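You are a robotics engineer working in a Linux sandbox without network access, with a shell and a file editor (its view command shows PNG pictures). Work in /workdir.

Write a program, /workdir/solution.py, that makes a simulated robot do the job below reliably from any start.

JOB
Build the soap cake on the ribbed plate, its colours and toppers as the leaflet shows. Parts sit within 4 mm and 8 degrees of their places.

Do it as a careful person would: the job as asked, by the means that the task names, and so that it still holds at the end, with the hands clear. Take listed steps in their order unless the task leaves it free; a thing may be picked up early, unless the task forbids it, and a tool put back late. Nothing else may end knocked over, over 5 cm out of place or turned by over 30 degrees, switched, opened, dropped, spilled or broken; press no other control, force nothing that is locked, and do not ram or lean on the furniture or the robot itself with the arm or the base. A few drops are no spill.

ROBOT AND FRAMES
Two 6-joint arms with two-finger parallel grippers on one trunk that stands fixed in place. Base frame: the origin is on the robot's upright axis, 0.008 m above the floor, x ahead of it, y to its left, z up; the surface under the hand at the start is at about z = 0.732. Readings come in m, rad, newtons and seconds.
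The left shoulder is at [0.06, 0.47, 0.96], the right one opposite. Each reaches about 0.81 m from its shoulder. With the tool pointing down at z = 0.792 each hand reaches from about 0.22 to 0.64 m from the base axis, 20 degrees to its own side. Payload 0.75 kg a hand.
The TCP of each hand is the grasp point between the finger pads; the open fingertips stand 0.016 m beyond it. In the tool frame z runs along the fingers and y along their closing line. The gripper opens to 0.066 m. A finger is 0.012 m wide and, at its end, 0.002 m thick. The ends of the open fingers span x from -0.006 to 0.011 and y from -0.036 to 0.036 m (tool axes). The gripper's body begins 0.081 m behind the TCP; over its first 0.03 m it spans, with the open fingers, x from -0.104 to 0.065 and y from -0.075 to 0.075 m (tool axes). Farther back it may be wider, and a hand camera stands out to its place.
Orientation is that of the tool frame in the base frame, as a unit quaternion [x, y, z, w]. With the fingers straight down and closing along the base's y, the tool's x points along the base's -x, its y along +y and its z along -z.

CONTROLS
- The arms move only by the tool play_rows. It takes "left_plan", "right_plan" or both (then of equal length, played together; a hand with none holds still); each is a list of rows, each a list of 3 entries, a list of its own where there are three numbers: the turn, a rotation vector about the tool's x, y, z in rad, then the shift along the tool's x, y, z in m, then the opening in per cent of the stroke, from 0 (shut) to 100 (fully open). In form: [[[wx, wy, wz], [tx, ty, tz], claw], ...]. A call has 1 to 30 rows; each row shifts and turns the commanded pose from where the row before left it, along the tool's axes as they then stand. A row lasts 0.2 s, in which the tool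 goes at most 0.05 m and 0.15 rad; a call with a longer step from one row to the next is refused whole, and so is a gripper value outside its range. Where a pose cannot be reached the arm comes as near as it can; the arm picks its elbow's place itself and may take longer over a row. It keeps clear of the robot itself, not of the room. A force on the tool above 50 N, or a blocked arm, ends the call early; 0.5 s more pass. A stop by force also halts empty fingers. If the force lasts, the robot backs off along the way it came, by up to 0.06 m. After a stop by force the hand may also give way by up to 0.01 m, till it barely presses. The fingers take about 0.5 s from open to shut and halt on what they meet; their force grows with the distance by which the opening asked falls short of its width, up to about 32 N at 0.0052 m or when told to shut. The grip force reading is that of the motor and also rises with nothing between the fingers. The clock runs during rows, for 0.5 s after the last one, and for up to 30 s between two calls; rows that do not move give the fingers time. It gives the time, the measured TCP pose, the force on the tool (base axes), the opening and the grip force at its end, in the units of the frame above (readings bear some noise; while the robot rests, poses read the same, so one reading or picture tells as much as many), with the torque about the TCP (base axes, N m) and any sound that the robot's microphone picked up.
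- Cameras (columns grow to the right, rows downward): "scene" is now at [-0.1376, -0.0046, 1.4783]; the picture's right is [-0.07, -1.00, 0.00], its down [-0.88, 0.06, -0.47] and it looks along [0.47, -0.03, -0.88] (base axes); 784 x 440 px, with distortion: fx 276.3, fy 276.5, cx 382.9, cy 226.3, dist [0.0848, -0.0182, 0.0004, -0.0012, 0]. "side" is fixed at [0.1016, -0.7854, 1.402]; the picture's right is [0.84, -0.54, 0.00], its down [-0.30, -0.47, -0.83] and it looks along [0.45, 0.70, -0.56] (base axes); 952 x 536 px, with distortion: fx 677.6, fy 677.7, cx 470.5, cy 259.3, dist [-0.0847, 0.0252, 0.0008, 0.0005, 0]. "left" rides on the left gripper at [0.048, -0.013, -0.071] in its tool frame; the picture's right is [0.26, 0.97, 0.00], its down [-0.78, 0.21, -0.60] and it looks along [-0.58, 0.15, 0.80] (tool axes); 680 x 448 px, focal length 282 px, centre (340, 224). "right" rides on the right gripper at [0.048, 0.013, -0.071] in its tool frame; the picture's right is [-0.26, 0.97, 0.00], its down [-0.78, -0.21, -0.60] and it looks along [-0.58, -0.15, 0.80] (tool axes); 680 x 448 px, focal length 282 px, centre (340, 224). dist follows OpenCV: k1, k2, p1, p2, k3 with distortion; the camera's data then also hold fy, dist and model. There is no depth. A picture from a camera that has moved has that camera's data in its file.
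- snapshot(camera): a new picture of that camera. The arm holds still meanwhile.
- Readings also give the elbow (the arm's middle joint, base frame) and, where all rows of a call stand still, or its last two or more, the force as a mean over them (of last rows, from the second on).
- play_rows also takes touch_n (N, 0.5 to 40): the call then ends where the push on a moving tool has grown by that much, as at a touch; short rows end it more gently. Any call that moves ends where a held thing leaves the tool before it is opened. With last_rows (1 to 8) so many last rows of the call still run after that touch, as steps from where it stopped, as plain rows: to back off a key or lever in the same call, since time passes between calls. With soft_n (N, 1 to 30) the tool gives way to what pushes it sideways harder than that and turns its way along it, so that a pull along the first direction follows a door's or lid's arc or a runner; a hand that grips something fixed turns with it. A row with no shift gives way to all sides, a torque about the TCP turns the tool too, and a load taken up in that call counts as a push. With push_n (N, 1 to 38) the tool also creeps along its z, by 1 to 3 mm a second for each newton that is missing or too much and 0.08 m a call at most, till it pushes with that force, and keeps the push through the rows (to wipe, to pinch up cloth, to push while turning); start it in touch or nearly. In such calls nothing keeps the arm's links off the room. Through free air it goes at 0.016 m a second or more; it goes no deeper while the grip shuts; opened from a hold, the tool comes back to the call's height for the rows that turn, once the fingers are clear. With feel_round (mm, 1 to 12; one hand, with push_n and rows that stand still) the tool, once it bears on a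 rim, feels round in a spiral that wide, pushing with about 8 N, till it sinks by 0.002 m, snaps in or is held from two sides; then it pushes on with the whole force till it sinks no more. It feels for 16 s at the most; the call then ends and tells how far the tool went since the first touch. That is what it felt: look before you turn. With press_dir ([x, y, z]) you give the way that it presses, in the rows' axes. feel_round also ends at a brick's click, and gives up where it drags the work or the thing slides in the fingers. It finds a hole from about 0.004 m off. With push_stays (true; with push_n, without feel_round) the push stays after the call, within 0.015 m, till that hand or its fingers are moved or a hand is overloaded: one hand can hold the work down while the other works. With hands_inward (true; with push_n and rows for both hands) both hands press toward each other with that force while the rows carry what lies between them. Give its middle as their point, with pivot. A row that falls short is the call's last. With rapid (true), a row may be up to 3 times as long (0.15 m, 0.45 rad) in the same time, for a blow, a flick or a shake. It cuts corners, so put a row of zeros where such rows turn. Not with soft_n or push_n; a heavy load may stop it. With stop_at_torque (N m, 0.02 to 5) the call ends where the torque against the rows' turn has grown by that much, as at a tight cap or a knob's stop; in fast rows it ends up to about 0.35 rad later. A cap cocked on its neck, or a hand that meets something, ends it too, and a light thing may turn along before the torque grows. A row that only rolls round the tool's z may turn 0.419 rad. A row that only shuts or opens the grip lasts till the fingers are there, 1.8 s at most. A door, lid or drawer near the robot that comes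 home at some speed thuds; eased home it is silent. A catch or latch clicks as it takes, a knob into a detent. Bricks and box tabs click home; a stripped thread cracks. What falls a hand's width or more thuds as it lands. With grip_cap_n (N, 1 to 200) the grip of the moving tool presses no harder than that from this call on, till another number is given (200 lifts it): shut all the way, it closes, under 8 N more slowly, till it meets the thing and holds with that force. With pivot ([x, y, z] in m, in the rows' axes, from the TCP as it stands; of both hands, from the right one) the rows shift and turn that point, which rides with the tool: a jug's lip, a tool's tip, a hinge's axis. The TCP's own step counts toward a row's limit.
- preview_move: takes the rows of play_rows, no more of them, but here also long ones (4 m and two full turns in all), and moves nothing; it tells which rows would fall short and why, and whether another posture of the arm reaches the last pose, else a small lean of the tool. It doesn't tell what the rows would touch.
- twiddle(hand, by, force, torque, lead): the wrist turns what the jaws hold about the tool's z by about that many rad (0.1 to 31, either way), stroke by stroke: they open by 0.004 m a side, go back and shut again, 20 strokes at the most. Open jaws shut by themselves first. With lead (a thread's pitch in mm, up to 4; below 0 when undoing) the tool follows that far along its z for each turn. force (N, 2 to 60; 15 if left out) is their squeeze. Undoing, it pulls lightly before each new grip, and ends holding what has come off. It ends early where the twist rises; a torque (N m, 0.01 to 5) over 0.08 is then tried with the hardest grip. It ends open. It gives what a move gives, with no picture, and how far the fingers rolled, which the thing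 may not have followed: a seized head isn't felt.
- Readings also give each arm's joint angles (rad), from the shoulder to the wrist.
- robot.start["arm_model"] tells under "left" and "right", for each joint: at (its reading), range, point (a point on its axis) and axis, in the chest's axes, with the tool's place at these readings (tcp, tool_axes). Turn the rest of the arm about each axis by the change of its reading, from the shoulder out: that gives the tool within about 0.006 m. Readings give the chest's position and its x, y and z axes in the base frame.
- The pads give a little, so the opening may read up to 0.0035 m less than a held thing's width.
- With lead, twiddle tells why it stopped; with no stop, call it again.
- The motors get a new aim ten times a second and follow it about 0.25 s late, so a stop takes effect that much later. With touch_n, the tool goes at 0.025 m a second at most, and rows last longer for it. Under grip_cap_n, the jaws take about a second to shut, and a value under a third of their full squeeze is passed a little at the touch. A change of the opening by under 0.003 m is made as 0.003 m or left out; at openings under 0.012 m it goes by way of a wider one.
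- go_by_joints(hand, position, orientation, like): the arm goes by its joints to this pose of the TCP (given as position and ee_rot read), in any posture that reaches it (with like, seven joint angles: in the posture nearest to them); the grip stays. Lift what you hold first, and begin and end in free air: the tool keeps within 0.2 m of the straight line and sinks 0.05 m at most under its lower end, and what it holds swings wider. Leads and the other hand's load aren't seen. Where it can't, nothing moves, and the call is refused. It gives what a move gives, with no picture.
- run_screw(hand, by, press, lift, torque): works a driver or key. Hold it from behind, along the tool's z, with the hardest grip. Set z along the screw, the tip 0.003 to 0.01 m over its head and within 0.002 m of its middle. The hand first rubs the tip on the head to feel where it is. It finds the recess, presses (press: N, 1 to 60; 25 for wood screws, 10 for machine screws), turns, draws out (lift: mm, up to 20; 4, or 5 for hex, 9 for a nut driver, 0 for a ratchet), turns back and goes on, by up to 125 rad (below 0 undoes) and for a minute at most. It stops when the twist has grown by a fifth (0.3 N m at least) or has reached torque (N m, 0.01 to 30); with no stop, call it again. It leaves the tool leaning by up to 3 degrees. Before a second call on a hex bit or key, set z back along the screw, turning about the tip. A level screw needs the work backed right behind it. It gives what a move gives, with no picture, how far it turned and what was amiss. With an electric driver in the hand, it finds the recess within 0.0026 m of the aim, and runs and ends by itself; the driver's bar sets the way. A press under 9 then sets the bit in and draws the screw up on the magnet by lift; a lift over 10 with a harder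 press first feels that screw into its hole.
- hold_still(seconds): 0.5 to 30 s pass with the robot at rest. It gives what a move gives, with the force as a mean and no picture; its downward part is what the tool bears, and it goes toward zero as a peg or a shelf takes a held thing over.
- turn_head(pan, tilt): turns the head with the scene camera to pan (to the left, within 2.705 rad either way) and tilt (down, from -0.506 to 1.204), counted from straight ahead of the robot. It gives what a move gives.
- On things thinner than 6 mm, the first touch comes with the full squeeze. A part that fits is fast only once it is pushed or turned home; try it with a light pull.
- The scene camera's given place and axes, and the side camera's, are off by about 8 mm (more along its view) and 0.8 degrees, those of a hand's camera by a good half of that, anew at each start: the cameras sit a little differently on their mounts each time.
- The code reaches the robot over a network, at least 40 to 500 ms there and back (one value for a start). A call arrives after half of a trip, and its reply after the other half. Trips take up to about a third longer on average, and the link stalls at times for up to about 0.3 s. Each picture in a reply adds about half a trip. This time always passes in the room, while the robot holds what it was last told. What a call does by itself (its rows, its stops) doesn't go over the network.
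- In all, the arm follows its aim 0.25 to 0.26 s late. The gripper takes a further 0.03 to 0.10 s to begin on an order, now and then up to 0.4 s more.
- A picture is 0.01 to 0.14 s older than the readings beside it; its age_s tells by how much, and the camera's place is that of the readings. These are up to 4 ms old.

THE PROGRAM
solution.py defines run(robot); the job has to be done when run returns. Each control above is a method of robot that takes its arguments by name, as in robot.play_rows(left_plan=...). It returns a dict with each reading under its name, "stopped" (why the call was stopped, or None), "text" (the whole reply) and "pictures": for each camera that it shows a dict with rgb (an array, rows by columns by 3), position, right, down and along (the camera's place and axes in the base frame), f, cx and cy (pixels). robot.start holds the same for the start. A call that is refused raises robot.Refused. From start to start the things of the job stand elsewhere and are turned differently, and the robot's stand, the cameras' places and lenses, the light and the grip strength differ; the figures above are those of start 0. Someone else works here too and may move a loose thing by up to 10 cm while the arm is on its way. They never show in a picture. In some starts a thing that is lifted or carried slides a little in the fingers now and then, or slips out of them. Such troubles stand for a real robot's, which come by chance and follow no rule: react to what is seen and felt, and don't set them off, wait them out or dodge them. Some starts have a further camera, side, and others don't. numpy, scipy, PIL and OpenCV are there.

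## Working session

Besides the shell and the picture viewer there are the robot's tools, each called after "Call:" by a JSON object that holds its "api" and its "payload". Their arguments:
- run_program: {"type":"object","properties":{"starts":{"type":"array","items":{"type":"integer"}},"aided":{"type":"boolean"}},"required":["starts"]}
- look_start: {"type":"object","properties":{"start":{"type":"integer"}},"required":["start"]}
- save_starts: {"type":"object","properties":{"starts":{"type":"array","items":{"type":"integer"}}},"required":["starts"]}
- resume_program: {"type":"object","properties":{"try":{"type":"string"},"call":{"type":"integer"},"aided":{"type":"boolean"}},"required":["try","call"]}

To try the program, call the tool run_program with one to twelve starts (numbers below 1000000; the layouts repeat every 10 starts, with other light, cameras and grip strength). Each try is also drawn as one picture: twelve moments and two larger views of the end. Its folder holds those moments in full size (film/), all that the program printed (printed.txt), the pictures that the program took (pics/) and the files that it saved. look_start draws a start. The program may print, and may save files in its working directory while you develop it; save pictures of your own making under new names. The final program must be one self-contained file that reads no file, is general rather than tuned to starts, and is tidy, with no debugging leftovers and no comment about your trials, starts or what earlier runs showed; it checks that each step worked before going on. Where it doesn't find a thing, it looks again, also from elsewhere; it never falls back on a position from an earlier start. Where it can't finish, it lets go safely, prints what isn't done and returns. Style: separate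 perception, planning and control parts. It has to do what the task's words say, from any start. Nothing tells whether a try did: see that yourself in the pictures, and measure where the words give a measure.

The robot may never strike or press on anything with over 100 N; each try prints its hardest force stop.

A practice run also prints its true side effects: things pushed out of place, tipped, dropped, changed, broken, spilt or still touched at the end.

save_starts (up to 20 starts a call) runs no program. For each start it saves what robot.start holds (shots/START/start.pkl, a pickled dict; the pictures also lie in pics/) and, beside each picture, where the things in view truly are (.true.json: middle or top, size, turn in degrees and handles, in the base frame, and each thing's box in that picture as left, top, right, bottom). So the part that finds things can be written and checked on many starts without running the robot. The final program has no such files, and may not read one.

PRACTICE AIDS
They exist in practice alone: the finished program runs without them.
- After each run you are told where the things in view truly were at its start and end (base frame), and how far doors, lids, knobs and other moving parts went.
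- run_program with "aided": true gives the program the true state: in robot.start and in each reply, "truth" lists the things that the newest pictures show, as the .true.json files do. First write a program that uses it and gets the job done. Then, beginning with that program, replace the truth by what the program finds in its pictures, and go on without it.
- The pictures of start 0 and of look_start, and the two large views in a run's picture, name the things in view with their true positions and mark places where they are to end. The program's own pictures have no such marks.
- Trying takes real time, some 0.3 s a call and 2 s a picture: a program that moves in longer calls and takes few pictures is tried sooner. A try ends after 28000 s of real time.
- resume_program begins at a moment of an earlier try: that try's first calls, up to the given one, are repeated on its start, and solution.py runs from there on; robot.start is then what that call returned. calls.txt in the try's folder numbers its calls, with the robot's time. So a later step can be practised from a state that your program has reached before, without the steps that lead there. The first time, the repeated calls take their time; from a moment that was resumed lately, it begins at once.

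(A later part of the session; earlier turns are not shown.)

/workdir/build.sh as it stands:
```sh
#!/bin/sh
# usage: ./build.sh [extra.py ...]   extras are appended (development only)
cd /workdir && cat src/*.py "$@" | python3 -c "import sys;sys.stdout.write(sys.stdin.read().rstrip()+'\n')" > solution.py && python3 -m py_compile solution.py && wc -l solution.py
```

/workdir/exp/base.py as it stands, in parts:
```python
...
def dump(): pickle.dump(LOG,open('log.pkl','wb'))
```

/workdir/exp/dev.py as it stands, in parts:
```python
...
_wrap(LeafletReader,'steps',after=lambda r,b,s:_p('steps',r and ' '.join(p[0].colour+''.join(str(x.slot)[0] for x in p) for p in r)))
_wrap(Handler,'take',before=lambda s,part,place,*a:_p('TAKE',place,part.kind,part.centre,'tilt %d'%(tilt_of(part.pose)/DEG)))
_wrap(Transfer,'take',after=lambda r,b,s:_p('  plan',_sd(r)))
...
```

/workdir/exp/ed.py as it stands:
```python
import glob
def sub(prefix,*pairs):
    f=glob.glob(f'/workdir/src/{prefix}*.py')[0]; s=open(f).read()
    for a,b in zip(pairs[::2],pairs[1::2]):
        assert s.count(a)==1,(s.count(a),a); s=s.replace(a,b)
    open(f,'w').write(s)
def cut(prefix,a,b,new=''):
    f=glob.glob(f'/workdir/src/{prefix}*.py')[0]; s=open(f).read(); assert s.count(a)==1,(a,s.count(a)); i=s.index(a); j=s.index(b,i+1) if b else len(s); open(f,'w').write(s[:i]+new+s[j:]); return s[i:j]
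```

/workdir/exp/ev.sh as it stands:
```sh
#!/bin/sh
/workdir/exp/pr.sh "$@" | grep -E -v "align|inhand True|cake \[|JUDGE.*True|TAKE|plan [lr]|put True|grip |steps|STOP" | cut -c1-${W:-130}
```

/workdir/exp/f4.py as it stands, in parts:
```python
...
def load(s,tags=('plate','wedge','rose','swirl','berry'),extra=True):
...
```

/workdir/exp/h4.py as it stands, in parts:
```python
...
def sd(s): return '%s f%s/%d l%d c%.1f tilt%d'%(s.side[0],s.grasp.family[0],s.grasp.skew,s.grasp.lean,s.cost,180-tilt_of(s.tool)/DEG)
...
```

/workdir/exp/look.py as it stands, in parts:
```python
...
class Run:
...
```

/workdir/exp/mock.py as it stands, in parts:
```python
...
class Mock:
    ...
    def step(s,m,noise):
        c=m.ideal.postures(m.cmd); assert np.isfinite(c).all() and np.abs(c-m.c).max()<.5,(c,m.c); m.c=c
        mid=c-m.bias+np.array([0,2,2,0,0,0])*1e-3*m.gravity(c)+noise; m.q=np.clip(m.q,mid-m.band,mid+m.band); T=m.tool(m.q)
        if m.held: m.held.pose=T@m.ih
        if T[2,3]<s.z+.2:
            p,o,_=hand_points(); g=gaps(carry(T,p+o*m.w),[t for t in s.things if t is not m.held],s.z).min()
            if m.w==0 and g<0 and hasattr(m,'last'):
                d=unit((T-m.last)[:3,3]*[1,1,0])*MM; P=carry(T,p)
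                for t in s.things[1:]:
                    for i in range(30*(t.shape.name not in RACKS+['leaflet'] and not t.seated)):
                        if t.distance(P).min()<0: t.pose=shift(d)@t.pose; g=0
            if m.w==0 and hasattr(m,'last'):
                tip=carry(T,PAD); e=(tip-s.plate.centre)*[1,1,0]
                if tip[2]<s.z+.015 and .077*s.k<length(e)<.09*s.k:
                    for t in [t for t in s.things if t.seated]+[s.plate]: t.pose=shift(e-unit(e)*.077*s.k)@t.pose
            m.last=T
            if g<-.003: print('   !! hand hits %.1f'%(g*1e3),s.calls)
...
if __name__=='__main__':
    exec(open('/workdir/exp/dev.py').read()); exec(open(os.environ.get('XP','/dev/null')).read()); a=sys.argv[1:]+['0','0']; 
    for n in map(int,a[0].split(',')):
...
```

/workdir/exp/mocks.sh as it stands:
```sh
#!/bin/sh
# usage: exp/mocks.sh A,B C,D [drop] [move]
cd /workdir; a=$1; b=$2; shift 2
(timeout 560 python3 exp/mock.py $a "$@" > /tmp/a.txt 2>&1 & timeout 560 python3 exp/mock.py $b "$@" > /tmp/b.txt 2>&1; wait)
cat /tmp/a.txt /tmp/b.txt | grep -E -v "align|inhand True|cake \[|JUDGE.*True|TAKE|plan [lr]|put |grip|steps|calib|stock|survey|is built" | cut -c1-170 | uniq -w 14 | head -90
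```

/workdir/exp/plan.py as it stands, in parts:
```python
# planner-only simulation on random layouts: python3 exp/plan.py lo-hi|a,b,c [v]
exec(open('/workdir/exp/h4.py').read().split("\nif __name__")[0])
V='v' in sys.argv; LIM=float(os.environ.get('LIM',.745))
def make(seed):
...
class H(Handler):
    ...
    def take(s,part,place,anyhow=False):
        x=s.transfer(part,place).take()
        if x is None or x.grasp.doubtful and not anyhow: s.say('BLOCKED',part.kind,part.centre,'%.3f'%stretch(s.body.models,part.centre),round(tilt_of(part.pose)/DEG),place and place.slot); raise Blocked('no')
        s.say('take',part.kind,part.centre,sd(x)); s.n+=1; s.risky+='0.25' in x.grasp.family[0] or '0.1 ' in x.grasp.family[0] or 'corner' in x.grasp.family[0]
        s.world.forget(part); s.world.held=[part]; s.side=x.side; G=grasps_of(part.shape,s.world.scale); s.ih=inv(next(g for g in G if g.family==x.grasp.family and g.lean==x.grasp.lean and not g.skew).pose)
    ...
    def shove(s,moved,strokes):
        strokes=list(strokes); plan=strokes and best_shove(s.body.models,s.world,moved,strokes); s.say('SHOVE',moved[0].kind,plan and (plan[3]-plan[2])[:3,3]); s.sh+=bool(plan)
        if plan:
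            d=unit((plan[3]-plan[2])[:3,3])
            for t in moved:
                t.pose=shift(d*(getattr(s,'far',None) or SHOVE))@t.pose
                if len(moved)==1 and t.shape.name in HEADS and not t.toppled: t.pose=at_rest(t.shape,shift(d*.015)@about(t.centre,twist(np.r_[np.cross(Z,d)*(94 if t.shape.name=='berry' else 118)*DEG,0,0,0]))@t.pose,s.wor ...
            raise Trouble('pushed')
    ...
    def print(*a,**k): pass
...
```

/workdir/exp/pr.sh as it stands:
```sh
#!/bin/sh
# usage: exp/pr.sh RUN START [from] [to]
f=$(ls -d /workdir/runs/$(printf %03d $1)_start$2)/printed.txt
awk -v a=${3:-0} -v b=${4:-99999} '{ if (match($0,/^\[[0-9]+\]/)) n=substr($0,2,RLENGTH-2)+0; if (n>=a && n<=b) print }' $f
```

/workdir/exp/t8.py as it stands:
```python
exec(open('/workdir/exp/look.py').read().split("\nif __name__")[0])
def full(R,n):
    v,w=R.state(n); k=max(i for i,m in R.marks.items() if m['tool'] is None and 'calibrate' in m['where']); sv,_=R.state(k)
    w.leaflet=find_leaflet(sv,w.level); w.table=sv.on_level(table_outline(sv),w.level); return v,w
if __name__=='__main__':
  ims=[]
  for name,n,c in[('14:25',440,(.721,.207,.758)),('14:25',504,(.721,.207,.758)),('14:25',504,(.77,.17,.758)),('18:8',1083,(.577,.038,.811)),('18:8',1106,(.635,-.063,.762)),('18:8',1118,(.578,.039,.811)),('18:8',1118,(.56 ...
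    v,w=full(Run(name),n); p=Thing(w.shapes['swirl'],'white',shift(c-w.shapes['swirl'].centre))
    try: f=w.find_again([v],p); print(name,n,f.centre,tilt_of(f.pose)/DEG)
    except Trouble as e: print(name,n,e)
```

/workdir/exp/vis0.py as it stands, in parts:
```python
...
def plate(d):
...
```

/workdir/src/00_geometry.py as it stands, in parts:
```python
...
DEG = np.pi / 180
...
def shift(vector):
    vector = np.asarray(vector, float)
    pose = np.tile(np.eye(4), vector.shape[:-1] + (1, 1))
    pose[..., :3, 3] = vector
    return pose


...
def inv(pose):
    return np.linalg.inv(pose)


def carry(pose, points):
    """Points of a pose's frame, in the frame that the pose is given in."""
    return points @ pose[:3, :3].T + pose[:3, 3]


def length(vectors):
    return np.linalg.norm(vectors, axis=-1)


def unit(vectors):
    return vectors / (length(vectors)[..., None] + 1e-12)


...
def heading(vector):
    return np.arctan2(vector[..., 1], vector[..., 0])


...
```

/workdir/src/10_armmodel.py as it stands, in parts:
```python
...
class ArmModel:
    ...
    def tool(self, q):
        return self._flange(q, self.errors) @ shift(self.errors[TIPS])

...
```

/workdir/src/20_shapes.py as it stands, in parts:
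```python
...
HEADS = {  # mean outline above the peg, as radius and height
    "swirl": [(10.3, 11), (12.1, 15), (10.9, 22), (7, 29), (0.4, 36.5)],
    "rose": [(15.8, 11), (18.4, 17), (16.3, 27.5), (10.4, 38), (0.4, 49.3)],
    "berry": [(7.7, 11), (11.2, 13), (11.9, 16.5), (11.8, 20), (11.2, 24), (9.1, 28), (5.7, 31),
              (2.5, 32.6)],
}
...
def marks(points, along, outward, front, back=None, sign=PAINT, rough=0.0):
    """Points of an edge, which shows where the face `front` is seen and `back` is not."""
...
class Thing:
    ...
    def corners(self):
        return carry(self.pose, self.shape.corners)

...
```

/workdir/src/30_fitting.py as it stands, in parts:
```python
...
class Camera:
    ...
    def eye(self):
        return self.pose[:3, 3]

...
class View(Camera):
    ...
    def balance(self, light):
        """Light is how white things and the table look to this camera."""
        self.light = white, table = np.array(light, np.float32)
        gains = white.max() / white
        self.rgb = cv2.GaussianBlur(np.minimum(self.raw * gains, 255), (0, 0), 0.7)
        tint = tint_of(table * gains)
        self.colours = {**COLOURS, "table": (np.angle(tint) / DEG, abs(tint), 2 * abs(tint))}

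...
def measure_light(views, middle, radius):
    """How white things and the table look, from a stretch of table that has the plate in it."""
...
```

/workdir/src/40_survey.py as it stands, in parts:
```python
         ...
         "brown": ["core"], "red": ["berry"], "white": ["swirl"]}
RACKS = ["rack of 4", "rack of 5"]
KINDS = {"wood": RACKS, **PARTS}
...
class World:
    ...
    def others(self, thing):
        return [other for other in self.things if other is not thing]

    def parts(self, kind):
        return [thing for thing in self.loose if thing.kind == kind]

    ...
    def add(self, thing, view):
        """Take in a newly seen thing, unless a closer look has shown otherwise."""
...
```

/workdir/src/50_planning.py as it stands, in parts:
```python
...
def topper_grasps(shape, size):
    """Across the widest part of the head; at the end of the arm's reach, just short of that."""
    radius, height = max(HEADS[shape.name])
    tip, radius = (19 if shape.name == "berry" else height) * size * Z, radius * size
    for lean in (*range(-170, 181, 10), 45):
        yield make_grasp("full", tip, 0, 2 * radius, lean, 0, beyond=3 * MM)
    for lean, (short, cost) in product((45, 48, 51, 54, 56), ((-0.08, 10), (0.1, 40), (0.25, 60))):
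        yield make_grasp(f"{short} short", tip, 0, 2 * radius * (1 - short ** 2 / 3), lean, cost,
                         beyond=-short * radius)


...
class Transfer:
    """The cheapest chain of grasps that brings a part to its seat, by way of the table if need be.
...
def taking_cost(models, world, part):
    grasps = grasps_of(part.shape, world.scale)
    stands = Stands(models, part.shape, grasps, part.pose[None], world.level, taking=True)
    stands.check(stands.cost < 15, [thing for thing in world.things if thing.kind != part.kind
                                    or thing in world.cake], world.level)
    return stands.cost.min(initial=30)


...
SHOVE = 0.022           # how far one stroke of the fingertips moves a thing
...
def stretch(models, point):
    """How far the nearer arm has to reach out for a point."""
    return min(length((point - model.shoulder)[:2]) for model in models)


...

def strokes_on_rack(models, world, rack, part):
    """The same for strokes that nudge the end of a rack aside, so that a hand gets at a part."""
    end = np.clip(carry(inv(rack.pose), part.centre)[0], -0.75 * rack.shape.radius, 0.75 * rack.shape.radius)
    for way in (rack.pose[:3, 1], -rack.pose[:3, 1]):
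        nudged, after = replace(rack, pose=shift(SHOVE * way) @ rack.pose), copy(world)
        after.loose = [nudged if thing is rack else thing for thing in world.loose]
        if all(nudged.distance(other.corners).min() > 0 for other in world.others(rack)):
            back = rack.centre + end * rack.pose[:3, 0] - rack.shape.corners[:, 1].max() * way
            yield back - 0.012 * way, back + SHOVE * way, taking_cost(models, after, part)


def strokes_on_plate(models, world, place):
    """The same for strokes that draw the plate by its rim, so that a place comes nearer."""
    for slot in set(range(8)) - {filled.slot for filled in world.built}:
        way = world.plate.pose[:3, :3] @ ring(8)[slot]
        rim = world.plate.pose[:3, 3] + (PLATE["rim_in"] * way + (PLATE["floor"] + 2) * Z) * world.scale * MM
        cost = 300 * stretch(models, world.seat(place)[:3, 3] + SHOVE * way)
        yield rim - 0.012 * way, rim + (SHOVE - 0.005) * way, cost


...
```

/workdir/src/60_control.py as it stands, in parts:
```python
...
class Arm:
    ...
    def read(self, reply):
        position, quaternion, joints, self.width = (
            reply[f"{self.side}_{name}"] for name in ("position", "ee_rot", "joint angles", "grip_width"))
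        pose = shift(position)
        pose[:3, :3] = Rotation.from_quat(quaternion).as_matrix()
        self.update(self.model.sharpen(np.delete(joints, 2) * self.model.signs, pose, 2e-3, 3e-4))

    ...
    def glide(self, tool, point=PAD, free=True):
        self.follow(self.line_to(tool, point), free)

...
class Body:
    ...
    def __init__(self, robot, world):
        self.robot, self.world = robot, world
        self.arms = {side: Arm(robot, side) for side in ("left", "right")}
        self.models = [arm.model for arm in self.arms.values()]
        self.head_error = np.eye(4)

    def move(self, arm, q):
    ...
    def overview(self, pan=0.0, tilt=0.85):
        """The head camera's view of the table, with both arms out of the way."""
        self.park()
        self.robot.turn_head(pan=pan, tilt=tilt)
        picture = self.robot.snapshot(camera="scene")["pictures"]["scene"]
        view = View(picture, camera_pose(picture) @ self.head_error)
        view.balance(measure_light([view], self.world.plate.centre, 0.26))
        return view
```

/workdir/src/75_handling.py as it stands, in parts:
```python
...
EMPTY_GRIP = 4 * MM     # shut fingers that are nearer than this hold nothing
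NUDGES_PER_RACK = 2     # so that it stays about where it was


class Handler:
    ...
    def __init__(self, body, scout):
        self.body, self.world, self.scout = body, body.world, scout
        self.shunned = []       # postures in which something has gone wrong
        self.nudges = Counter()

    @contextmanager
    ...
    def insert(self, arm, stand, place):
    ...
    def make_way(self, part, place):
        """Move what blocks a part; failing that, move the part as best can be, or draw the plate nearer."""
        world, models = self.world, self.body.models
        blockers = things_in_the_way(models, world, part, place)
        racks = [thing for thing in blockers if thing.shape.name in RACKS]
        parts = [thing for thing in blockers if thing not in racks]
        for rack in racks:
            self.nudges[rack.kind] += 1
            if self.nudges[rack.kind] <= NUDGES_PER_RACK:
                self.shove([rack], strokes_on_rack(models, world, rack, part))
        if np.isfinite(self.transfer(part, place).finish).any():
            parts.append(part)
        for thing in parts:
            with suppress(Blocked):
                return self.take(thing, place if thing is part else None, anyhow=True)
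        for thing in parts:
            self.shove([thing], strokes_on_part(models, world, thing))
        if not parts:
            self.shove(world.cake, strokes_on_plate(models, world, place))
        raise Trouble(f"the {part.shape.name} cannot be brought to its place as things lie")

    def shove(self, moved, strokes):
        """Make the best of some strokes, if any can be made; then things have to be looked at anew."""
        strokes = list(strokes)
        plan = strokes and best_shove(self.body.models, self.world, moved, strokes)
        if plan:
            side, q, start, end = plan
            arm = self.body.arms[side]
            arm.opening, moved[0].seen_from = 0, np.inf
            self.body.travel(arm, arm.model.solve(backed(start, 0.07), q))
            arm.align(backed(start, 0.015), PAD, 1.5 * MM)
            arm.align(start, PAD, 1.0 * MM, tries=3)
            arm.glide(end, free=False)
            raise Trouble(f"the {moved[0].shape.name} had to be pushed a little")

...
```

```bash
cd /workdir && python3 - <<'E'
import sys; sys.path.insert(0,'/workdir/exp')
from ed import *
cut('50','def strokes_on_rack(','def strokes_on_plate(','''def strokes_on_rack(models, world, rack, part):
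    """The same for strokes that nudge the end of a rack aside, so that a hand gets at a part."""
    half_length, half_width, _ = rack.shape.corners.max(0)
    end = np.clip(carry(inv(rack.pose), part.centre)[0], -0.8 * half_length, 0.8 * half_length)
    for way, distance in product((rack.pose[:3, 1], -rack.pose[:3, 1]), (SHOVE, 1.6 * SHOVE)):
        nudged, after = replace(rack, pose=shift(distance * way) @ rack.pose), copy(world)
        after.loose = [nudged if thing is rack else thing for thing in world.loose]
        if all(nudged.distance(other.corners).min() > 0 for other in world.others(rack)):
            back = rack.centre + end * rack.pose[:3, 0] - half_width * way
            yield back - 0.012 * way, back + distance * way, taking_cost(models, after, part) - 10 * distance


''')
sub('75','''        self.nudges = Counter()
''','''        self.pushed = set()     # kinds of things; a rack is nudged only once, so it stays about in place
''','''NUDGES_PER_RACK = 2     # so that it stays about where it was
''','',
'''            self.nudges[rack.kind] += 1
            if self.nudges[rack.kind] <= NUDGES_PER_RACK:
''','''            if rack.kind not in self.pushed:
''','''            arm.glide(end, free=False)
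            raise''','''            self.pushed.add(moved[0].kind)
            arm.glide(end, free=False)
            raise''')
s=open('exp/plan.py').read()
s=s.replace("            d=unit((plan[3]-plan[2])[:3,3])\n","            d=unit((plan[3]-plan[2])[:3,3]); s.pushed.add(moved[0].kind); s.far=moved[0].shape.name in RACKS and length((plan[3]-plan[2])[:3,3])-.012\n")
open('exp/plan.py','w').write(s)
s=open('exp/mock.py').read()
s=s.replace("30*(t.shape.name not in RACKS+['leaflet'] and","30*(t.shape.name!='leaflet' and")
open('exp/mock.py','w').write(s)
s=open('exp/dev.py').read()
s=s.replace("lambda s,part,place,*a:","lambda s,part,place,*a,**k:")
open('exp/dev.py','w').write(s)
import pickle,numpy as np
k,z,W,L=pickle.load(open('exp/lay4.pkl','rb'))
L=[(l[0],l[1],np.array([.765,.25]),*l[3:]) if l[0]=='rose' else (l[0],l[1],np.array([.545,.256]),*l[3:]) if l[0]=='rack of 5' else l for l in L]
pickle.dump((k,z,W,L),open('exp/lay4.pkl','wb'))
E
./build.sh exp/dev.py; python3 exp/plan.py 102 v | grep -v "^   take.* c[0-9]\.[0-9] " | cut -c1-140 | awk '!s[$0]++' | head -20;  exp/mocks.sh 4 14
```

```text
2805 solution.py
   take ('pink', 'wedge') [0.622 0.003 0.763] r fhigh side/0 l50 c11.0 tilt50
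   take ('green', 'wedge') [0.499 0.33  0.763] l ffull/0 l10 c10.8 tilt10
   down [0.38  0.02  0.763] 0
   BLOCKED ('white', 'swirl') [0.729 0.155 0.759] 0.740 0 6
   SHOVE ('wood', 'rack of 5') [ 0.003 -0.047  0.   ]
Looking again: pushed.
   SHOVE ('white', 'swirl') [-0.016 -0.016  0.   ]
   BLOCKED ('white', 'swirl') [0.703 0.129 0.752] 0.728 118 6
   SHOVE ('white', 'swirl') None
Looking again: the swirl cannot be brought to its place as things lie.
102 FAIL takes 10 risky 0 shoves 2 t32 ["BLOCKED ('white', 'swirl') [0.729 0.155 0.759] 0.740 0 6", "SHOVE ('wood', 'rack of 5') [ 0.003 -0.
   !! hand hits -3.3 356
[636] SHOVE ('wood', 'rack of 5') [0.545 0.257 0.748] ('left', array([-0.27,  0.98,  1.02, -0.07,  0.76,  0.23]), array([-0.001, -0.047, -0.   ]))
Looking again: the rack of 5 had to be pushed a little.
[687] cpu 131
== start 4 seated 18 calls 688 snaps 199 134
   !! hand hits -3.1 329
[667] cpu 114
== start 14 seated 18 calls 668 snaps 198 118
```

```bash
cd /workdir && cat > /tmp/t.py <<'E'
exec(open('/workdir/exp/plan.py').read().split("\nif __name__")[0]); print=_pr
w,Ms,r=make(102); p=min(w.parts(('white','swirl')),key=lambda t:-stretch(Ms,t.centre)); rack=w.loose[1]; print(rack.pose[:3,3],heading(rack.pose[:,0])/DEG,w.scale,w.level,p.centre)
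w.loose=[t for t in w.loose if t.shape.name in RACKS or t.shape.name in HEADS]
print(list(strokes_on_rack(Ms,w,rack,p)))
w.loose.remove(rack); x=Transfer(Ms,w,p,None).take(); print(sd(x),x.q, heading(x.tool[:,2])/DEG)
E
python3 /tmp/t.py
```

```text
[0.605 0.223 0.742] 3.2704890283063497 0.9455985832006887 0.7417188702968045 [0.729 0.155 0.759]
[(array([0.701, 0.196, 0.751]), array([0.699, 0.229, 0.751]), np.float64(11.928078624912192)), (array([0.701, 0.196, 0.751]), array([0.698, 0.243, 0.751]), np.float64(11.660385470649889)), (array([0.697, 0.261, 0.751]), array([0.699, 0.227, 0.751]), np.float64(22.48702507720712)), (array([0.697, 0.261, 0.751]), array([0.7  , 0.214, 0.751]), np.float64(22.35502507720712))]
l f-0.08 short/0 l51 c25.5 tilt51 [-0.455  1.206  0.792 -0.017  0.265 -0.043] -25.657212773166076
```

```bash
cd /workdir && python3 - <<'E'
import sys; sys.path.insert(0,'/workdir/exp')
from ed import *
cut('50','def strokes_on_rack(','def strokes_on_plate(','''def strokes_on_rack(models, world, rack, part):
    """The same for strokes that nudge the end of a rack aside, so that a hand gets at a part."""
    half_length, half_width, _ = rack.shape.corners.max(0)
    end = np.clip(carry(inv(rack.pose), part.centre)[0], -half_length, half_length) * rack.pose[:3, 0]
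    for way, distance in product((rack.pose[:3, 1], -rack.pose[:3, 1]), (SHOVE, 1.6 * SHOVE)):
        nudged, after = replace(rack, pose=shift(distance * way) @ rack.pose), copy(world)
        after.loose = [nudged if thing is rack else thing for thing in world.loose]
        cost = taking_cost(models, after, part) - 10 * distance
        if cost < 14.5 and all(nudged.distance(other.corners).min() > 0 for other in world.others(rack)):
            for share in (0.85, 0.6, 0.35):
                back = rack.centre + share * end - half_width * way
                yield back - 0.012 * way, back + (0.5 + share / 2) * distance * way, cost - 3 * share


''')
sub('50','(*range(-170, 181, 10), 45)','(*range(-170, 181, 10), 45, 54)')
E
python3 exp/plan.py 102 v | grep -v "^   take.* c[0-9]\.[0-9] " | cut -c1-140 | awk '!s[$0]++' | head -20; for s in 32 36 37; do echo == $s; exp/ev.sh 19 $s | grep -v calib; done
```

```text
   take ('pink', 'wedge') [0.622 0.003 0.763] r fhigh side/0 l50 c11.0 tilt50
   take ('green', 'wedge') [0.499 0.33  0.763] l ffull/0 l10 c10.8 tilt10
   down [0.38  0.02  0.763] 0
   BLOCKED ('white', 'swirl') [0.729 0.155 0.759] 0.740 0 6
   SHOVE ('wood', 'rack of 5') [-0.002  0.036  0.   ]
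Looking again: pushed.
   take ('white', 'swirl') [0.729 0.155 0.759] l f-0.08 short/0 l51 c27.2 tilt51
   down [0.42  0.    0.759] 0
102 ok takes 20 risky 0 shoves 1 t26 
== 32
[72] stock {'rack of 5': 1, 'rack of 4': 1, 'wedge': 8, 'rose': 1, 'core': 1, 'berry': 4, 'swirl': 4}
[149]   put False left famfull skew0 lean50 cost9.8 q[ 0.39  0.81  1.6  -0.42  1.48  2.74]
Looking again: the right arm was stopped: stopped in row 25 (right hand): the held thing left the tool; the commanded pose is now 
[216] survey [ 0.51  -0.014  0.745] {'rack of 5': 1, 'wedge': 6, 'berry': 4, 'swirl': 5, 'rose': 1, 'rack of 4': 1, 'core': 1}
[219]   JUDGE wedge 3 False [-2.5  1.9 -0.8 -0.6  0.   0.2] sup 0.26 84
[219]   JUDGE wedge 7 False [ 0.4  0.7 -3.3  0.9 -2.6 -0.9] sup 0.19 37
[234]   put False right famside skew0 lean-120 cost37.2 q[ 1.32  0.78  1.6  -1.29  0.94  2.13]
[259]   put False left famside skew0 lean-130 cost27.4 q[-1.08  0.54  2.05  1.24  0.83  0.19]
Looking again: the left arm was stopped: stopped in row 8 (left hand): the held thing left the tool; the commanded pose is now the
[288] survey [ 0.51  -0.015  0.745] {'rack of 5': 1, 'wedge': 6, 'berry': 4, 'swirl': 5, 'rose': 1, 'rack of 4': 1, 'core': 1}
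Looking again: the wedge is not where it was seen.
[296] survey [ 0.51  -0.015  0.745] {'rack of 5': 1, 'wedge': 5, 'berry': 4, 'swirl': 5, 'rose': 1, 'rack of 4': 1, 'core': 1}
[299]   JUDGE wedge 3 False [ 2.3  1.9 -0.2  0.4  2.3  0.2] sup 0.32 79
[299]   JUDGE wedge 7 False [-0.  -1.2  1.5 -1.9 -3.2 -2.2] sup 0.20 56
[340]   put False left famfull skew0 lean-40 cost11.6 q[-0.85  0.93  1.2  -0.74  1.1  -1.22]
[398]   put False left famfull skew0 lean10 cost26.4 q[-0.32  0.87  1.11 -0.13  1.09  1.35]
The cake is built.
[878] cpu 167
                                                                                                                                  
209 the right arm was stopped: stopped in row 25 (ri | 281 the left arm was stopped: stopped in row 8 (left | 291 the wedge is not
== 36
[64] stock {'rack of 5': 1, 'rack of 4': 1, 'wedge': 8, 'rose': 1, 'core': 1, 'berry': 4, 'swirl': 4}
[151]   put False right famfull skew0 lean0 cost7.6 q[ 0.98  0.83  1.21 -0.06  1.1  -0.53]
Looking again: the purple wedge in slot 7 does not go in.
[255] survey [0.528 0.182 0.744] {'rack of 5': 1, 'rack of 4': 1, 'rose': 1, 'wedge': 5, 'berry': 4, 'swirl': 4, 'core': 1}
[349]   put False right famfull skew0 lean10 cost7.1 q[ 0.78  0.88  1.1   0.13  1.09 -1.19]
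[405]   put False right famfull skew0 lean30 cost7.8 q[ 1.2   0.91  1.15 -0.39  0.62  0.7 ]
[491]   put False right famfull skew0 lean40 cost7.5 q[ 0.69  0.93  1.11  0.64  0.62 -1.03]
[666]   put False right famfull skew0 lean0 cost7.2 q[ 0.84  0.87  1.17 -0.06  1.09  0.12]
[814]   put False left famfull skew0 lean120 cost32.6 q[-0.26  0.6   1.69  0.02  0.81 -0.69]
Looking again: the rose is not where it was seen.
[846] survey [0.528 0.184 0.744] {'rack of 4': 1, 'rack of 5': 1, 'rose': 1}
Looking again: the rose is not where it was seen.
[854] survey [0.528 0.184 0.744] {'rack of 4': 1, 'rack of 5': 1, 'rose': 1}
Looking again: the rose seems to lie differently at each look.
[873] survey [0.528 0.184 0.744] {'rack of 4': 1, 'rack of 5': 1, 'rose': 1}
Looking again: the rose seems to lie differently at each look.
[893] survey [0.528 0.184 0.744] {'rack of 4': 1, 'rack of 5': 1, 'rose': 1}
[912]   put False left famfull skew0 lean-160 cost33.7 q[-0.54  0.55  2.1  -1.5   0.6  -0.79]
[944]   put False left famfull skew0 lean80 cost13.2 q[-0.58  0.58  1.92 -0.97  0.75  2.12]
The cake is built.
[998] cpu 203
                                                                                                                                  
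247 the purple wedge in slot 7 does not go in. | 840 the rose is not where it was seen. | 849 the rose is not where it was seen. |
== 37
[70] stock {'rack of 5': 1, 'rack of 4': 1, 'wedge': 8, 'rose': 1, 'core': 1, 'berry': 4, 'swirl': 4}
[355]   put False left famside skew0 lean20 cost8.0 q[-0.6   0.84  1.26  0.36  0.73 -0.71]
Looking again: the swirl is not where it was seen.
[461] survey [0.435 0.024 0.734] {'berry': 4, 'swirl': 6}
[464]   JUDGE swirl 0 False [ 0. -0.  0.  0. -0.  0.] sup 0.00 37
[464]   JUDGE swirl 6 False [ 0.   0.  -0.  -1.6  2.6  0.8] sup 0.08 37
[473]   JUDGE swirl 2 False [ 0.  0. -0.  0. -0.  0.] sup 0.00 25
Looking again: the swirl is not where it was seen.
[482] survey [0.436 0.025 0.733] {'berry': 4, 'swirl': 2, 'wedge': 1}
[485]   JUDGE swirl 2 False [-0. -0.  0. -0. -0. -0.] sup 0.00 36
[485]   JUDGE swirl 6 False [ 0. -0.  0. -0. -0. -0.] sup 0.00 40
[487]   JUDGE swirl 0 False [ 0. -0. -0. -0.  0.  0.] sup 0.00 40
Looking again: the swirl is not where it was seen.
[493] survey [0.436 0.024 0.734] {'berry': 4, 'wedge': 3, 'swirl': 5}
[496]   JUDGE swirl 2 False [-0.  0.  0.  0.  0.  0.] sup 0.00 24
[496]   JUDGE swirl 6 False [ 0.  0. -0.  0. -0.  0.] sup 0.00 26
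[551]   plan None
[556]   plan None
Looking again: the wedge is not where it was seen.
[563] survey [0.436 0.025 0.733] {'berry': 4, 'rose': 1, 'swirl': 1, 'wedge': 1}
[566]   JUDGE swirl 0 False [-0. -0. -0. -0.  0.  0.] sup 0.00 37
[566]   JUDGE swirl 6 False [ 0. -0.  0.  0. -0.  0.] sup 0.00 40
[584]   put False left famfull skew0 lean90 cost14.7 q[-0.4   0.57  1.86 -0.24  0.53  1.11]
[634] survey [0.436 0.025 0.734] {'berry': 4, 'rose': 1, 'rack of 5': 1, 'rack of 4': 1, 'wedge': 1}
The cake is built.
[846] cpu 194
                                                                                                                                  
457 the swirl is not where it was seen. | 478 the swirl is not where it was seen. | 489 the swirl is not where it was seen. | 558 
```

```bash
cd /workdir && cat > /tmp/t.py <<'E'
exec(open('/workdir/exp/t8.py').read().split("\nif __name__")[0])
R=Run('19:37'); ims=[]
for n in R.marks:
    m=R.marks[n]
    if m['tool'] is None: print(n,m['light'].ravel(),m['where'])
E
python3 /tmp/t.py; python3 exp/look.py 19:37 o 70 457 461 482 493 634
```

```text
8 [181. 178. 161.  90. 118. 120.] get_bearings/overview
70 [180. 177. 161.  89. 117. 119.] get_bearings/calibrate_cameras/overview
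461 [180.5 127.  128.   90.  119.  122. ] recover/survey/overview
482 [176.5 129.5 129.   90.  119.  122. ] recover/survey/overview
493 [184. 127. 128.  90. 119. 121.] recover/survey/overview
563 [168. 143. 132.  90. 119. 121.] recover/survey/overview
634 [172. 151. 135.  90. 119. 122.] fetch/search/survey/overview
```

View /workdir/view/a.png

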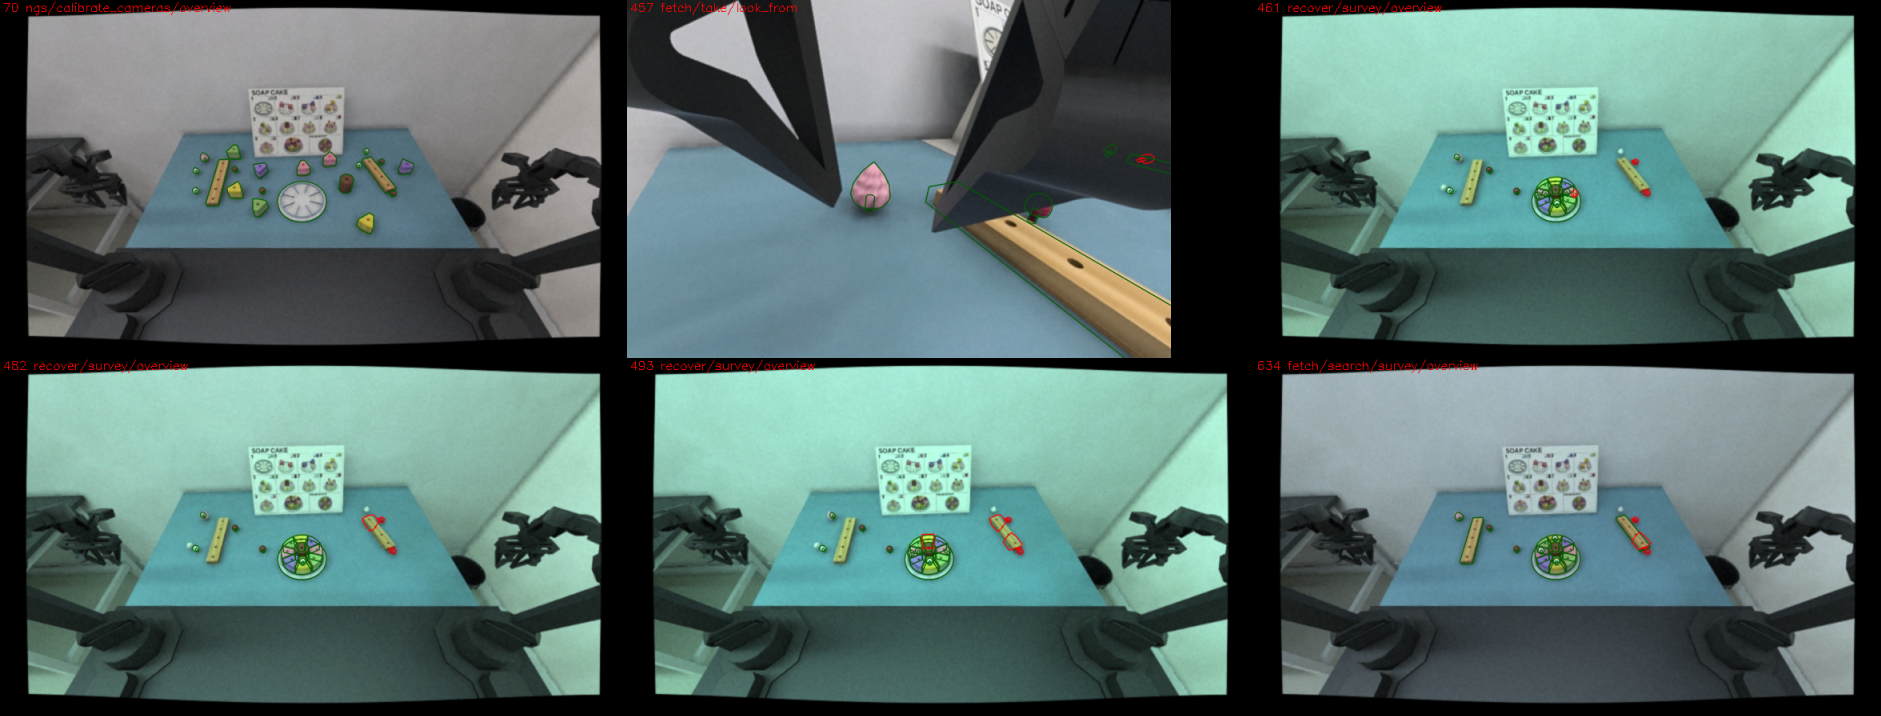

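```bash
cd /workdir && cat > /tmp/t.py <<'E'
import pickle,glob,numpy as np
np.set_printoptions(linewidth=200,suppress=True,precision=2)
for f in sorted(glob.glob('runs/01[4-9]*/log.pkl')):
    log,M=pickle.load(open(f,'rb')); L=np.array([m['light'] for m in M if m['tool'] is None]); c=L/L.mean(2,keepdims=True)
    print(f[5:16],len(L),'white',np.ptp(c[:,0],axis=0).max().round(3),'table',np.ptp(c[:,1],axis=0).max().round(3),end=' | ')
E
python3 /tmp/t.py; python3 - <<'E'
import sys; sys.path.insert(0,'/workdir/exp')
from ed import *
sub('60','''        view.balance(measure_light([view], self.world.plate.centre, 0.26))
''','''        if not self.world.built:        # only the bare plate tells how white looks
            self.head_light = measure_light([view], self.world.plate.centre, 0.26)
        view.balance(self.head_light)
''','''        self.head_error = np.eye(4)
''','''        self.head_error, self.head_light = np.eye(4), None
''')
E
exp/pr.sh 19 32 204 236 | grep -v align | cut -c1-140; exp/pr.sh 19 36 210 250 | cut -c1-140
```

```text
014_start21 10 white 0.007 table 0.008 | 014_start22 16 white 0.012 table 0.009 | 014_start23 2 white 0.005 table 0.007 | 014_start24 12 white 0.006 table 0.005 | 014_start25 8 white 0.007 table 0.009 | 014_start26 14 white 0.011 table 0.009 | 014_start27 5 white 0.007 table 0.005 | 014_start28 2 white 0.004 table 0.005 | 015_start18 4 white 0.004 table 0.006 | 015_start3/ 4 white 0.002 table 0.005 | 015_start9/ 3 white 0.004 table 0.005 | 016_start0/ 33 white 0.006 table 0.009 | 016_start3/ 12 white 0.006 table 0.006 | 016_start5/ 3 white 0.001 table 0.004 | 016_start8/ 9 white 0.004 table 0.012 | 017_start0/ 16 white 0.005 table 0.01 | 017_start7/ 16 white 0.024 table 0.013 | 017_start8/ 28 white 0.011 table 0.012 | 017_start9/ 10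 white 0.015 table 0.006 | 018_start0/ 33 white 0.007 table 0.01 | 018_start7/ 13 white 0.003 table 0.01 | 018_start8/ 10 white 0.006 table 0.012 | 018_start9/ 16 white 0.045 table 0.007 | 019_start30 43 white 0.006 table 0.006 | 019_start31 3 white 0.005 table 0.005 | 019_start32 5 white 0.007 table 0.005 | 019_start33 3 white 0.005 table 0.004 | 019_start34 14 white 0.01 table 0.007 | 019_start35 2 white 0.003 table 0.007 | 019_start36 7 white 0.006 table 0.005 | 019_start37 7 white 0.215 table 0.008 | 019_start38 2 white 0.003 table 0.0 | 019_start39 2 white 0.003 table 0.0 | [206]   grip 51.5
[208]     inhand True [-0.   0.2 -0.4  0.1 -0.1  0.2] sup 0.99 89
[208]   put True right famhigh full skew0 lean20 cost0.9 q[ 0.71  1.04  0.77 -0.01  1.01 -0.22]
[209] STOP stopped in row 25 (right hand): the held thing left the tool; the commanded pose is now the measured one
Looking again: the right arm was stopped: stopped in row 25 (right hand): the held thing left the tool; the commanded pose is now the measur
[216] survey [ 0.51  -0.014  0.745] {'rack of 5': 1, 'wedge': 6, 'berry': 4, 'swirl': 5, 'rose': 1, 'rack of 4': 1, 'core': 1}
[219]   JUDGE wedge 3 False [-2.5  1.9 -0.8 -0.6  0.   0.2] sup 0.26 84
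[219]   JUDGE wedge 7 False [ 0.4  0.7 -3.3  0.9 -2.6 -0.9] sup 0.19 37
[219] TAKE the purple wedge in slot 3 ('purple', 'wedge') [ 0.578 -0.042  0.783] tilt 84
[219]   plan right famside skew0 lean-120 cost41.2 q[0.63 0.94 1.17 0.56 0.44 2.8 ]
[232]   grip 51.9
[234]     inhand True [-0.  -0.5 -0.5  0.2  0.2  0.1] sup 0.97 69
[234]   put False right famside skew0 lean-120 cost37.2 q[ 1.32  0.78  1.6  -1.29  0.94  2.13]
[211]     align [-2.1  1.2 -9. ] 5
[212]     inhand True [-0.2  0.2  0.1  0.   0.  -0.8] sup 1.00 45
[212]     cake [0.  0.  0.1 0.1 0.4 0.3] sup 0.73 140 part [ 0.6 -0.  -0.4 -2.6 -1.   3.1]
[217]     align [ 0.3  1.3 -0.1] 5
[220]     cake [-0.   0.   0.1  1.  -0.2 -0.1] sup 0.75 147 part [-4.2 -1.7 -0.3 -1.8 -0.8  7.4]
[220]     inhand True [-0.6 -2.1 -0.  -0.4  0.  -1.7] sup 1.00 62
[226]     align [-3.   1.3 -8. ] 5
[227]     inhand True [-0.7 -2.   0.1 -0.3  0.1 -1.8] sup 1.00 48
[227]     cake [ 0.  -0.   0.1  0.   0.3  0.2] sup 0.73 140 part [ 2.3  0.4 -0.3 -3.4 -0.3  5. ]
[232]     align [ 0.1  0.6 -2. ] 5
[235]     cake [-0.1 -0.   0.1 -0.9  0.6 -0.2] sup 0.86 144 part [-5.4 -1.8 -0.3 -0.4 -0.8  3.6]
[235]     inhand True [ 0.3 -1.5 -0.3 -0.4 -0.  -0.7] sup 0.99 66
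[237]     align [-0.   0.8 -2. ] 1
[238]     inhand True [ 0.5 -1.3 -0.2 -0.3 -0.1 -0.7] sup 1.00 62
[238]     cake [-0.5  0.1  0.7  0.2  0.6  0.5] sup 0.76 142 part [ 1.8 -0.8 -0.4  0.   0.5  9.3]
[243]     align [-2.1  1.6 -3. ] 5
[246]     cake [ 0.5  0.  -0.5 -1.2 -0.  -0.2] sup 0.82 131 part [-4.6 -3.5  0.4  3.9  3.3 18. ]
[246]     inhand True [-0.6  0.1  0.3 -0.6  0.1 -1. ] sup 0.96 89
Looking again: the purple wedge in slot 7 does not go in.
```

```bash
cd /workdir && exp/pr.sh 19 36 175 211 | cut -c1-140; exp/pr.sh 19 36 250 275 | cut -c1-140; cat > /tmp/t.py <<'E'
import pickle,numpy as np
np.set_printoptions(linewidth=200,suppress=True,precision=1)
log,m=pickle.load(open('runs/019_start36/log.pkl','rb'))
for n in range(204,228):
    name,kw,r=log[n]; s='left' if 'left_plan' in kw else 'right'
    if name=='play_rows': print(n,r.get(s+'_position'),r.get(s+'_force'),r.get(s+'_joint angles'),len(kw[s+'_plan']),np.sum([x[1] for x in kw[s+'_plan']],0)*1e3,[l[:100] for l in r['text'].split('\n') if not any(k in l for k in('left_','right_','chest','clock','head','joints allow'))])
E
python3 /tmp/t.py
```

```text
[175]     align [-0.5  0.1 -0.6] 3
[177]   grip 55.2
[179]     inhand True [-0.1 -0.  -0.1 -0.4 -0.1 -0.2] sup 0.99 92
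[179]   put True left famfull skew0 lean10 cost0.4 q[-0.63  1.14  0.55  0.15  1.41 -1.37]
[182]     inhand True [-0. -0. -0.  0. -0. -0.] sup 0.98 91
[182]     cake [-0.4  0.1  0.2  0.8 -0.2  0.8] sup 0.77 179 part [ 0.3 -0.4 -0.4  0.2 -2.4 80.2]
[184]     align [-0.  -0.6 -1.6] 2
[185]     align [-0.5 -0.7  1.6] 1
[186]     inhand True [-0.1  0.2 -0.   0.1  0.  -0.1] sup 0.98 56
[186]     cake [ 0.1  0.1 -0.  -0.3  0.  -0.7] sup 0.79 158 part [-0.4 -0.1  0.   0.1 -0.6 13.9]
[191]     align [ 1.2 -1.3  0.9] 5
[194]     cake [ 0.  -0.   0.5  1.3 -0.8 -0.1] sup 0.76 144 part [-0.1 -0.1 -0.6  0.1 -0.3  3.1]
[194]     inhand True [ 1.8 -0.2 -0.3 -0.1 -0.1 -1. ] sup 1.00 46
[196]     align [-0.8  1.   1.3] 1
[197]     inhand True [ 1.9 -0.3 -0.2 -0.1 -0.2 -1. ] sup 1.00 56
[197]     cake [-0.  -0.   0.   0.1 -0.1  0.3] sup 0.78 154 part [ 0.1 -1.3  0.  -0.4  0.4 13.5]
[202]     align [2.7 0.1 5. ] 5
[205]     cake [ 0.5  0.3  0.2  0.2 -0.2 -0.8] sup 0.81 155 part [-3.2 -1.6 -0.5 -0.8 -1.1  5.1]
[205]     inhand True [-0.4 -1.   0.2 -0.   0.  -0.4] sup 1.00 47
[211]     align [-2.1  1.2 -9. ] 5
[255] survey [0.528 0.182 0.744] {'rack of 5': 1, 'rack of 4': 1, 'rose': 1, 'wedge': 5, 'berry': 4, 'swirl': 4, 'core': 1}
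[255]   put True left famfull skew0 lean10 cost1.1 q[-0.62  1.04  0.76  0.15  1.23 -1.42]
[258]     inhand True [-1.4 -2.1  0.5 -0.8  0.3 -1.4] sup 0.98 91
[258]     cake [ 0.5  0.   0.4 -0.3  0.8  0.3] sup 0.80 181 part [ 1.2 -3.4 -1.4 -5.2  1.2 80.3]
[262]     align [ 0.   0.2 -1.1] 4
[263]     align [-1.4  0.5  0.1] 1
[264]     inhand True [ 0.2  0.5  0.   0.3 -0.1 -0.3] sup 1.00 54
[264]     cake [-0.2  0.4 -0.3 -0.  -0.2 -0.5] sup 0.90 146 part [-0.2 -5.2  0.1 -1.9 -0.7 14.7]
[267]     align [-0.7 -0.2  0. ] 3
[270]     cake [-0.  -0.1  0.2  0.1  0.3 -0.2] sup 0.84 117 part [-0.1 -4.9 -0.1  1.   0.2  3.1]
[270]     inhand True [-0.   0.1  0.   0.1  0.  -0. ] sup 1.00 51
[273]   JUDGE wedge 7 True [ 0.7  0.2 -0.1 -0.1  0.8 -0.2] sup 1.00 54
[273] TAKE the purple wedge in slot 3 ('purple', 'wedge') [0.285 0.377 0.768] tilt 0
[273]   plan left famfull skew0 lean0 cost0.3 q[-0.37  0.12  2.5  -0.01  0.51 -0.9 ]
204 [0.5693, 0.1361, 0.8026] [-5.4, 2.9, -0.9] [0.614, 1.21, 0.0, 0.391, -0.103, 1.506, 1.333] 4 [ 1.7  3.3 14.4] []
206 [0.5692, 0.134, 0.8043] [-4.8, 4.0, -0.9] [0.635, 1.222, 0.0, 0.365, -0.157, 1.52, 1.361] 5 [ 4.1 -1.1 -2. ] []
207 [0.5755, 0.1288, 0.8366] [-3.5, 3.0, 1.0] [0.642, 1.223, 0.0, 0.26, -0.176, 1.576, 1.363] 4 [ -3.3  -4.5 -18.6] []
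208 [0.5694, 0.1316, 0.8133] [-6.1, 4.2, 1.2] [0.642, 1.222, 0.0, 0.34, -0.173, 1.539, 1.368] 14 [ 4.2  7.6 23.8] []
209 [0.567, 0.1344, 0.8023] [-1.8, 1.6, -1.6] [0.642, 1.211, 0.0, 0.398, -0.176, 1.508, 1.374] 5 [ -3.5  -2.8 -13.1] []
210 [0.5723, 0.1318, 0.8162] [-6.6, 5.3, 1.2] [0.639, 1.22, 0.0, 0.332, -0.173, 1.536, 1.365] 5 [ 3.5 -0.4  9. ] []
211 [0.5669, 0.1348, 0.7996] [4.4, -2.6, -0.2] [0.642, 1.227, 0.0, 0.375, -0.176, 1.52, 1.365] 5 [-1.1  3.4 -0.5] []
213 [0.5724, 0.1322, 0.8171] [-1.6, 2.2, -1.1] [0.632, 1.21, 0.0, 0.349, -0.154, 1.527, 1.36] 5 [ -3.7  -6.5 -14.8] []
214 [0.5697, 0.1353, 0.8112] [-7.9, 5.2, 2.4] [0.632, 1.222, 0.0, 0.344, -0.154, 1.543, 1.354] 6 [ 4.  10.1 23.9] []
215 [0.5684, 0.1361, 0.7991] [5.7, -3.8, -2.5] [0.632, 1.225, 0.0, 0.375, -0.155, 1.515, 1.358] 4 [ -2.4  -5.5 -16.1] []
216 [0.5696, 0.1352, 0.8019] [6.3, -5.1, -2.8] [0.632, 1.215, 0.0, 0.386, -0.154, 1.504, 1.363] 5 [-0.6 -2.9 -5.4] []
217 [0.5698, 0.1364, 0.806] [-2.4, 2.1, -1.1] [0.632, 1.21, 0.0, 0.386, -0.159, 1.513, 1.358] 4 [ 3.  6. 16.] []
218 [0.5704, 0.1347, 0.8093] [-6.9, 3.8, 0.1] [0.621, 1.222, 0.0, 0.347, -0.12, 1.532, 1.34] 24 [-2.6  0.4  1.9] []
219 [0.5705, 0.1378, 0.804] [5.4, -2.7, -1.4] [0.606, 1.213, 0.0, 0.379, -0.087, 1.515, 1.33] 6 [ -3.4  -2.2 -13.3] []
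221 [0.569, 0.1341, 0.8029] [-0.7, 0.1, 0.2] [0.632, 1.218, 0.0, 0.377, -0.15, 1.511, 1.36] 5 [ 5.7  0.5 11.4] []
222 [0.571, 0.1347, 0.8119] [0.2, 0.3, 0.3] [0.637, 1.223, 0.0, 0.34, -0.171, 1.539, 1.363] 4 [-0.2  0.9 -1.6] []
223 [0.5697, 0.1357, 0.8051] [4.5, -2.9, -1.1] [0.637, 1.225, 0.0, 0.36, -0.171, 1.527, 1.365] 4 [ -2.4  -2.5 -12. ] []
224 [0.5691, 0.1364, 0.8025] [5.5, -4.6, -1.6] [0.637, 1.225, 0.0, 0.367, -0.171, 1.524, 1.365] 4 [-0.  -0.9 -1.5] []
225 [0.5713, 0.1343, 0.8111] [4.3, -2.3, -0.9] [0.637, 1.222, 0.0, 0.344, -0.171, 1.532, 1.365] 4 [-0.8 -1.  -3.4] []
226 [0.5674, 0.1356, 0.7999] [7.1, -4.1, -1.8] [0.639, 1.223, 0.0, 0.38, -0.171, 1.515, 1.368] 4 [0.9 2.1 4.8] []
```

```bash
cd /workdir && cat exp/t1.py; python3 exp/t1.py 19 19 200 | tail -40
```

```text
import re,glob,sys,collections
R=collections.defaultdict(list)
for d in sorted(glob.glob('/workdir/runs/*')):
    n=int(d.split('/')[-1][:3])
    if not int(sys.argv[1])<=n<=int(sys.argv[2]): continue
    cur=None
    for l in open(d+'/printed.txt'):
        m=re.search(r"TAKE .*\('\w+', '(\w+)'\)",l)
        if m: kind=m[1]
        if cur and (m or 'Looking' in l or 'put ' in l or 'built' in l):
            R[cur[0]].append((d.split('/')[-1].replace('_start',':').lstrip('0'),cur[1],cur[2],cur[3][2::2],'Looking' in l)); cur=None
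        m=re.search(r'\[(\d+)\].*put True.*lean(-?\d+)',l)
        if m: cur=(kind,int(m[1]),int(m[2]),[])
        m=re.search(r'cake .* part \[(.*)\]',l)
        if m and cur: cur[3].append(float(m[1].split()[-1]))
for k,v in R.items():
    v=[x for x in v if x[2]<int(sys.argv[3])]
    print(k,len(v),sorted(collections.Counter(len(x[3]) for x in v).items()))
    print('   first z',sorted(collections.Counter(round(x[3][0]) for x in v if x[3]).items()))
    for x in v:
        if len(x[3])>1: print('   ',x)
wedge 84 [(0, 3), (1, 74), (2, 5), (4, 1), (5, 1)]
   first z [(-1, 3), (0, 46), (1, 14), (2, 4), (3, 5), (4, 2), (5, 3), (6, 4)]
    ('19:31', 234, 40, [5.3, 0.9], False)
    ('19:32', 418, 50, [6.5, 6.8, 4.8, 2.7], False)
    ('19:33', 94, 10, [4.0, 1.2], False)
    ('19:36', 179, 10, [3.1, 5.1, 7.4, 3.6, 18.0], True)
    ('19:37', 166, 10, [3.9, 2.4], False)
    ('19:37', 237, 10, [6.0, -0.2], False)
    ('19:39', 163, 10, [5.6, 0.1], False)
core 11 [(0, 1), (1, 10)]
   first z [(0, 7), (1, 1), (3, 1), (4, 1)]
swirl 52 [(0, 13), (1, 38), (2, 1)]
   first z [(2, 6), (3, 13), (4, 10), (5, 5), (6, 1), (7, 2), (8, 1), (11, 1)]
    ('19:35', 453, 48, [11.4, 4.9], False)
berry 36 [(1, 36)]
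   first z [(1, 1), (2, 6), (3, 9), (4, 13), (5, 5), (6, 1), (7, 1)]
rose 8 [(1, 8)]
   first z [(2, 1), (3, 4), (4, 1), (5, 1), (6, 1)]
```

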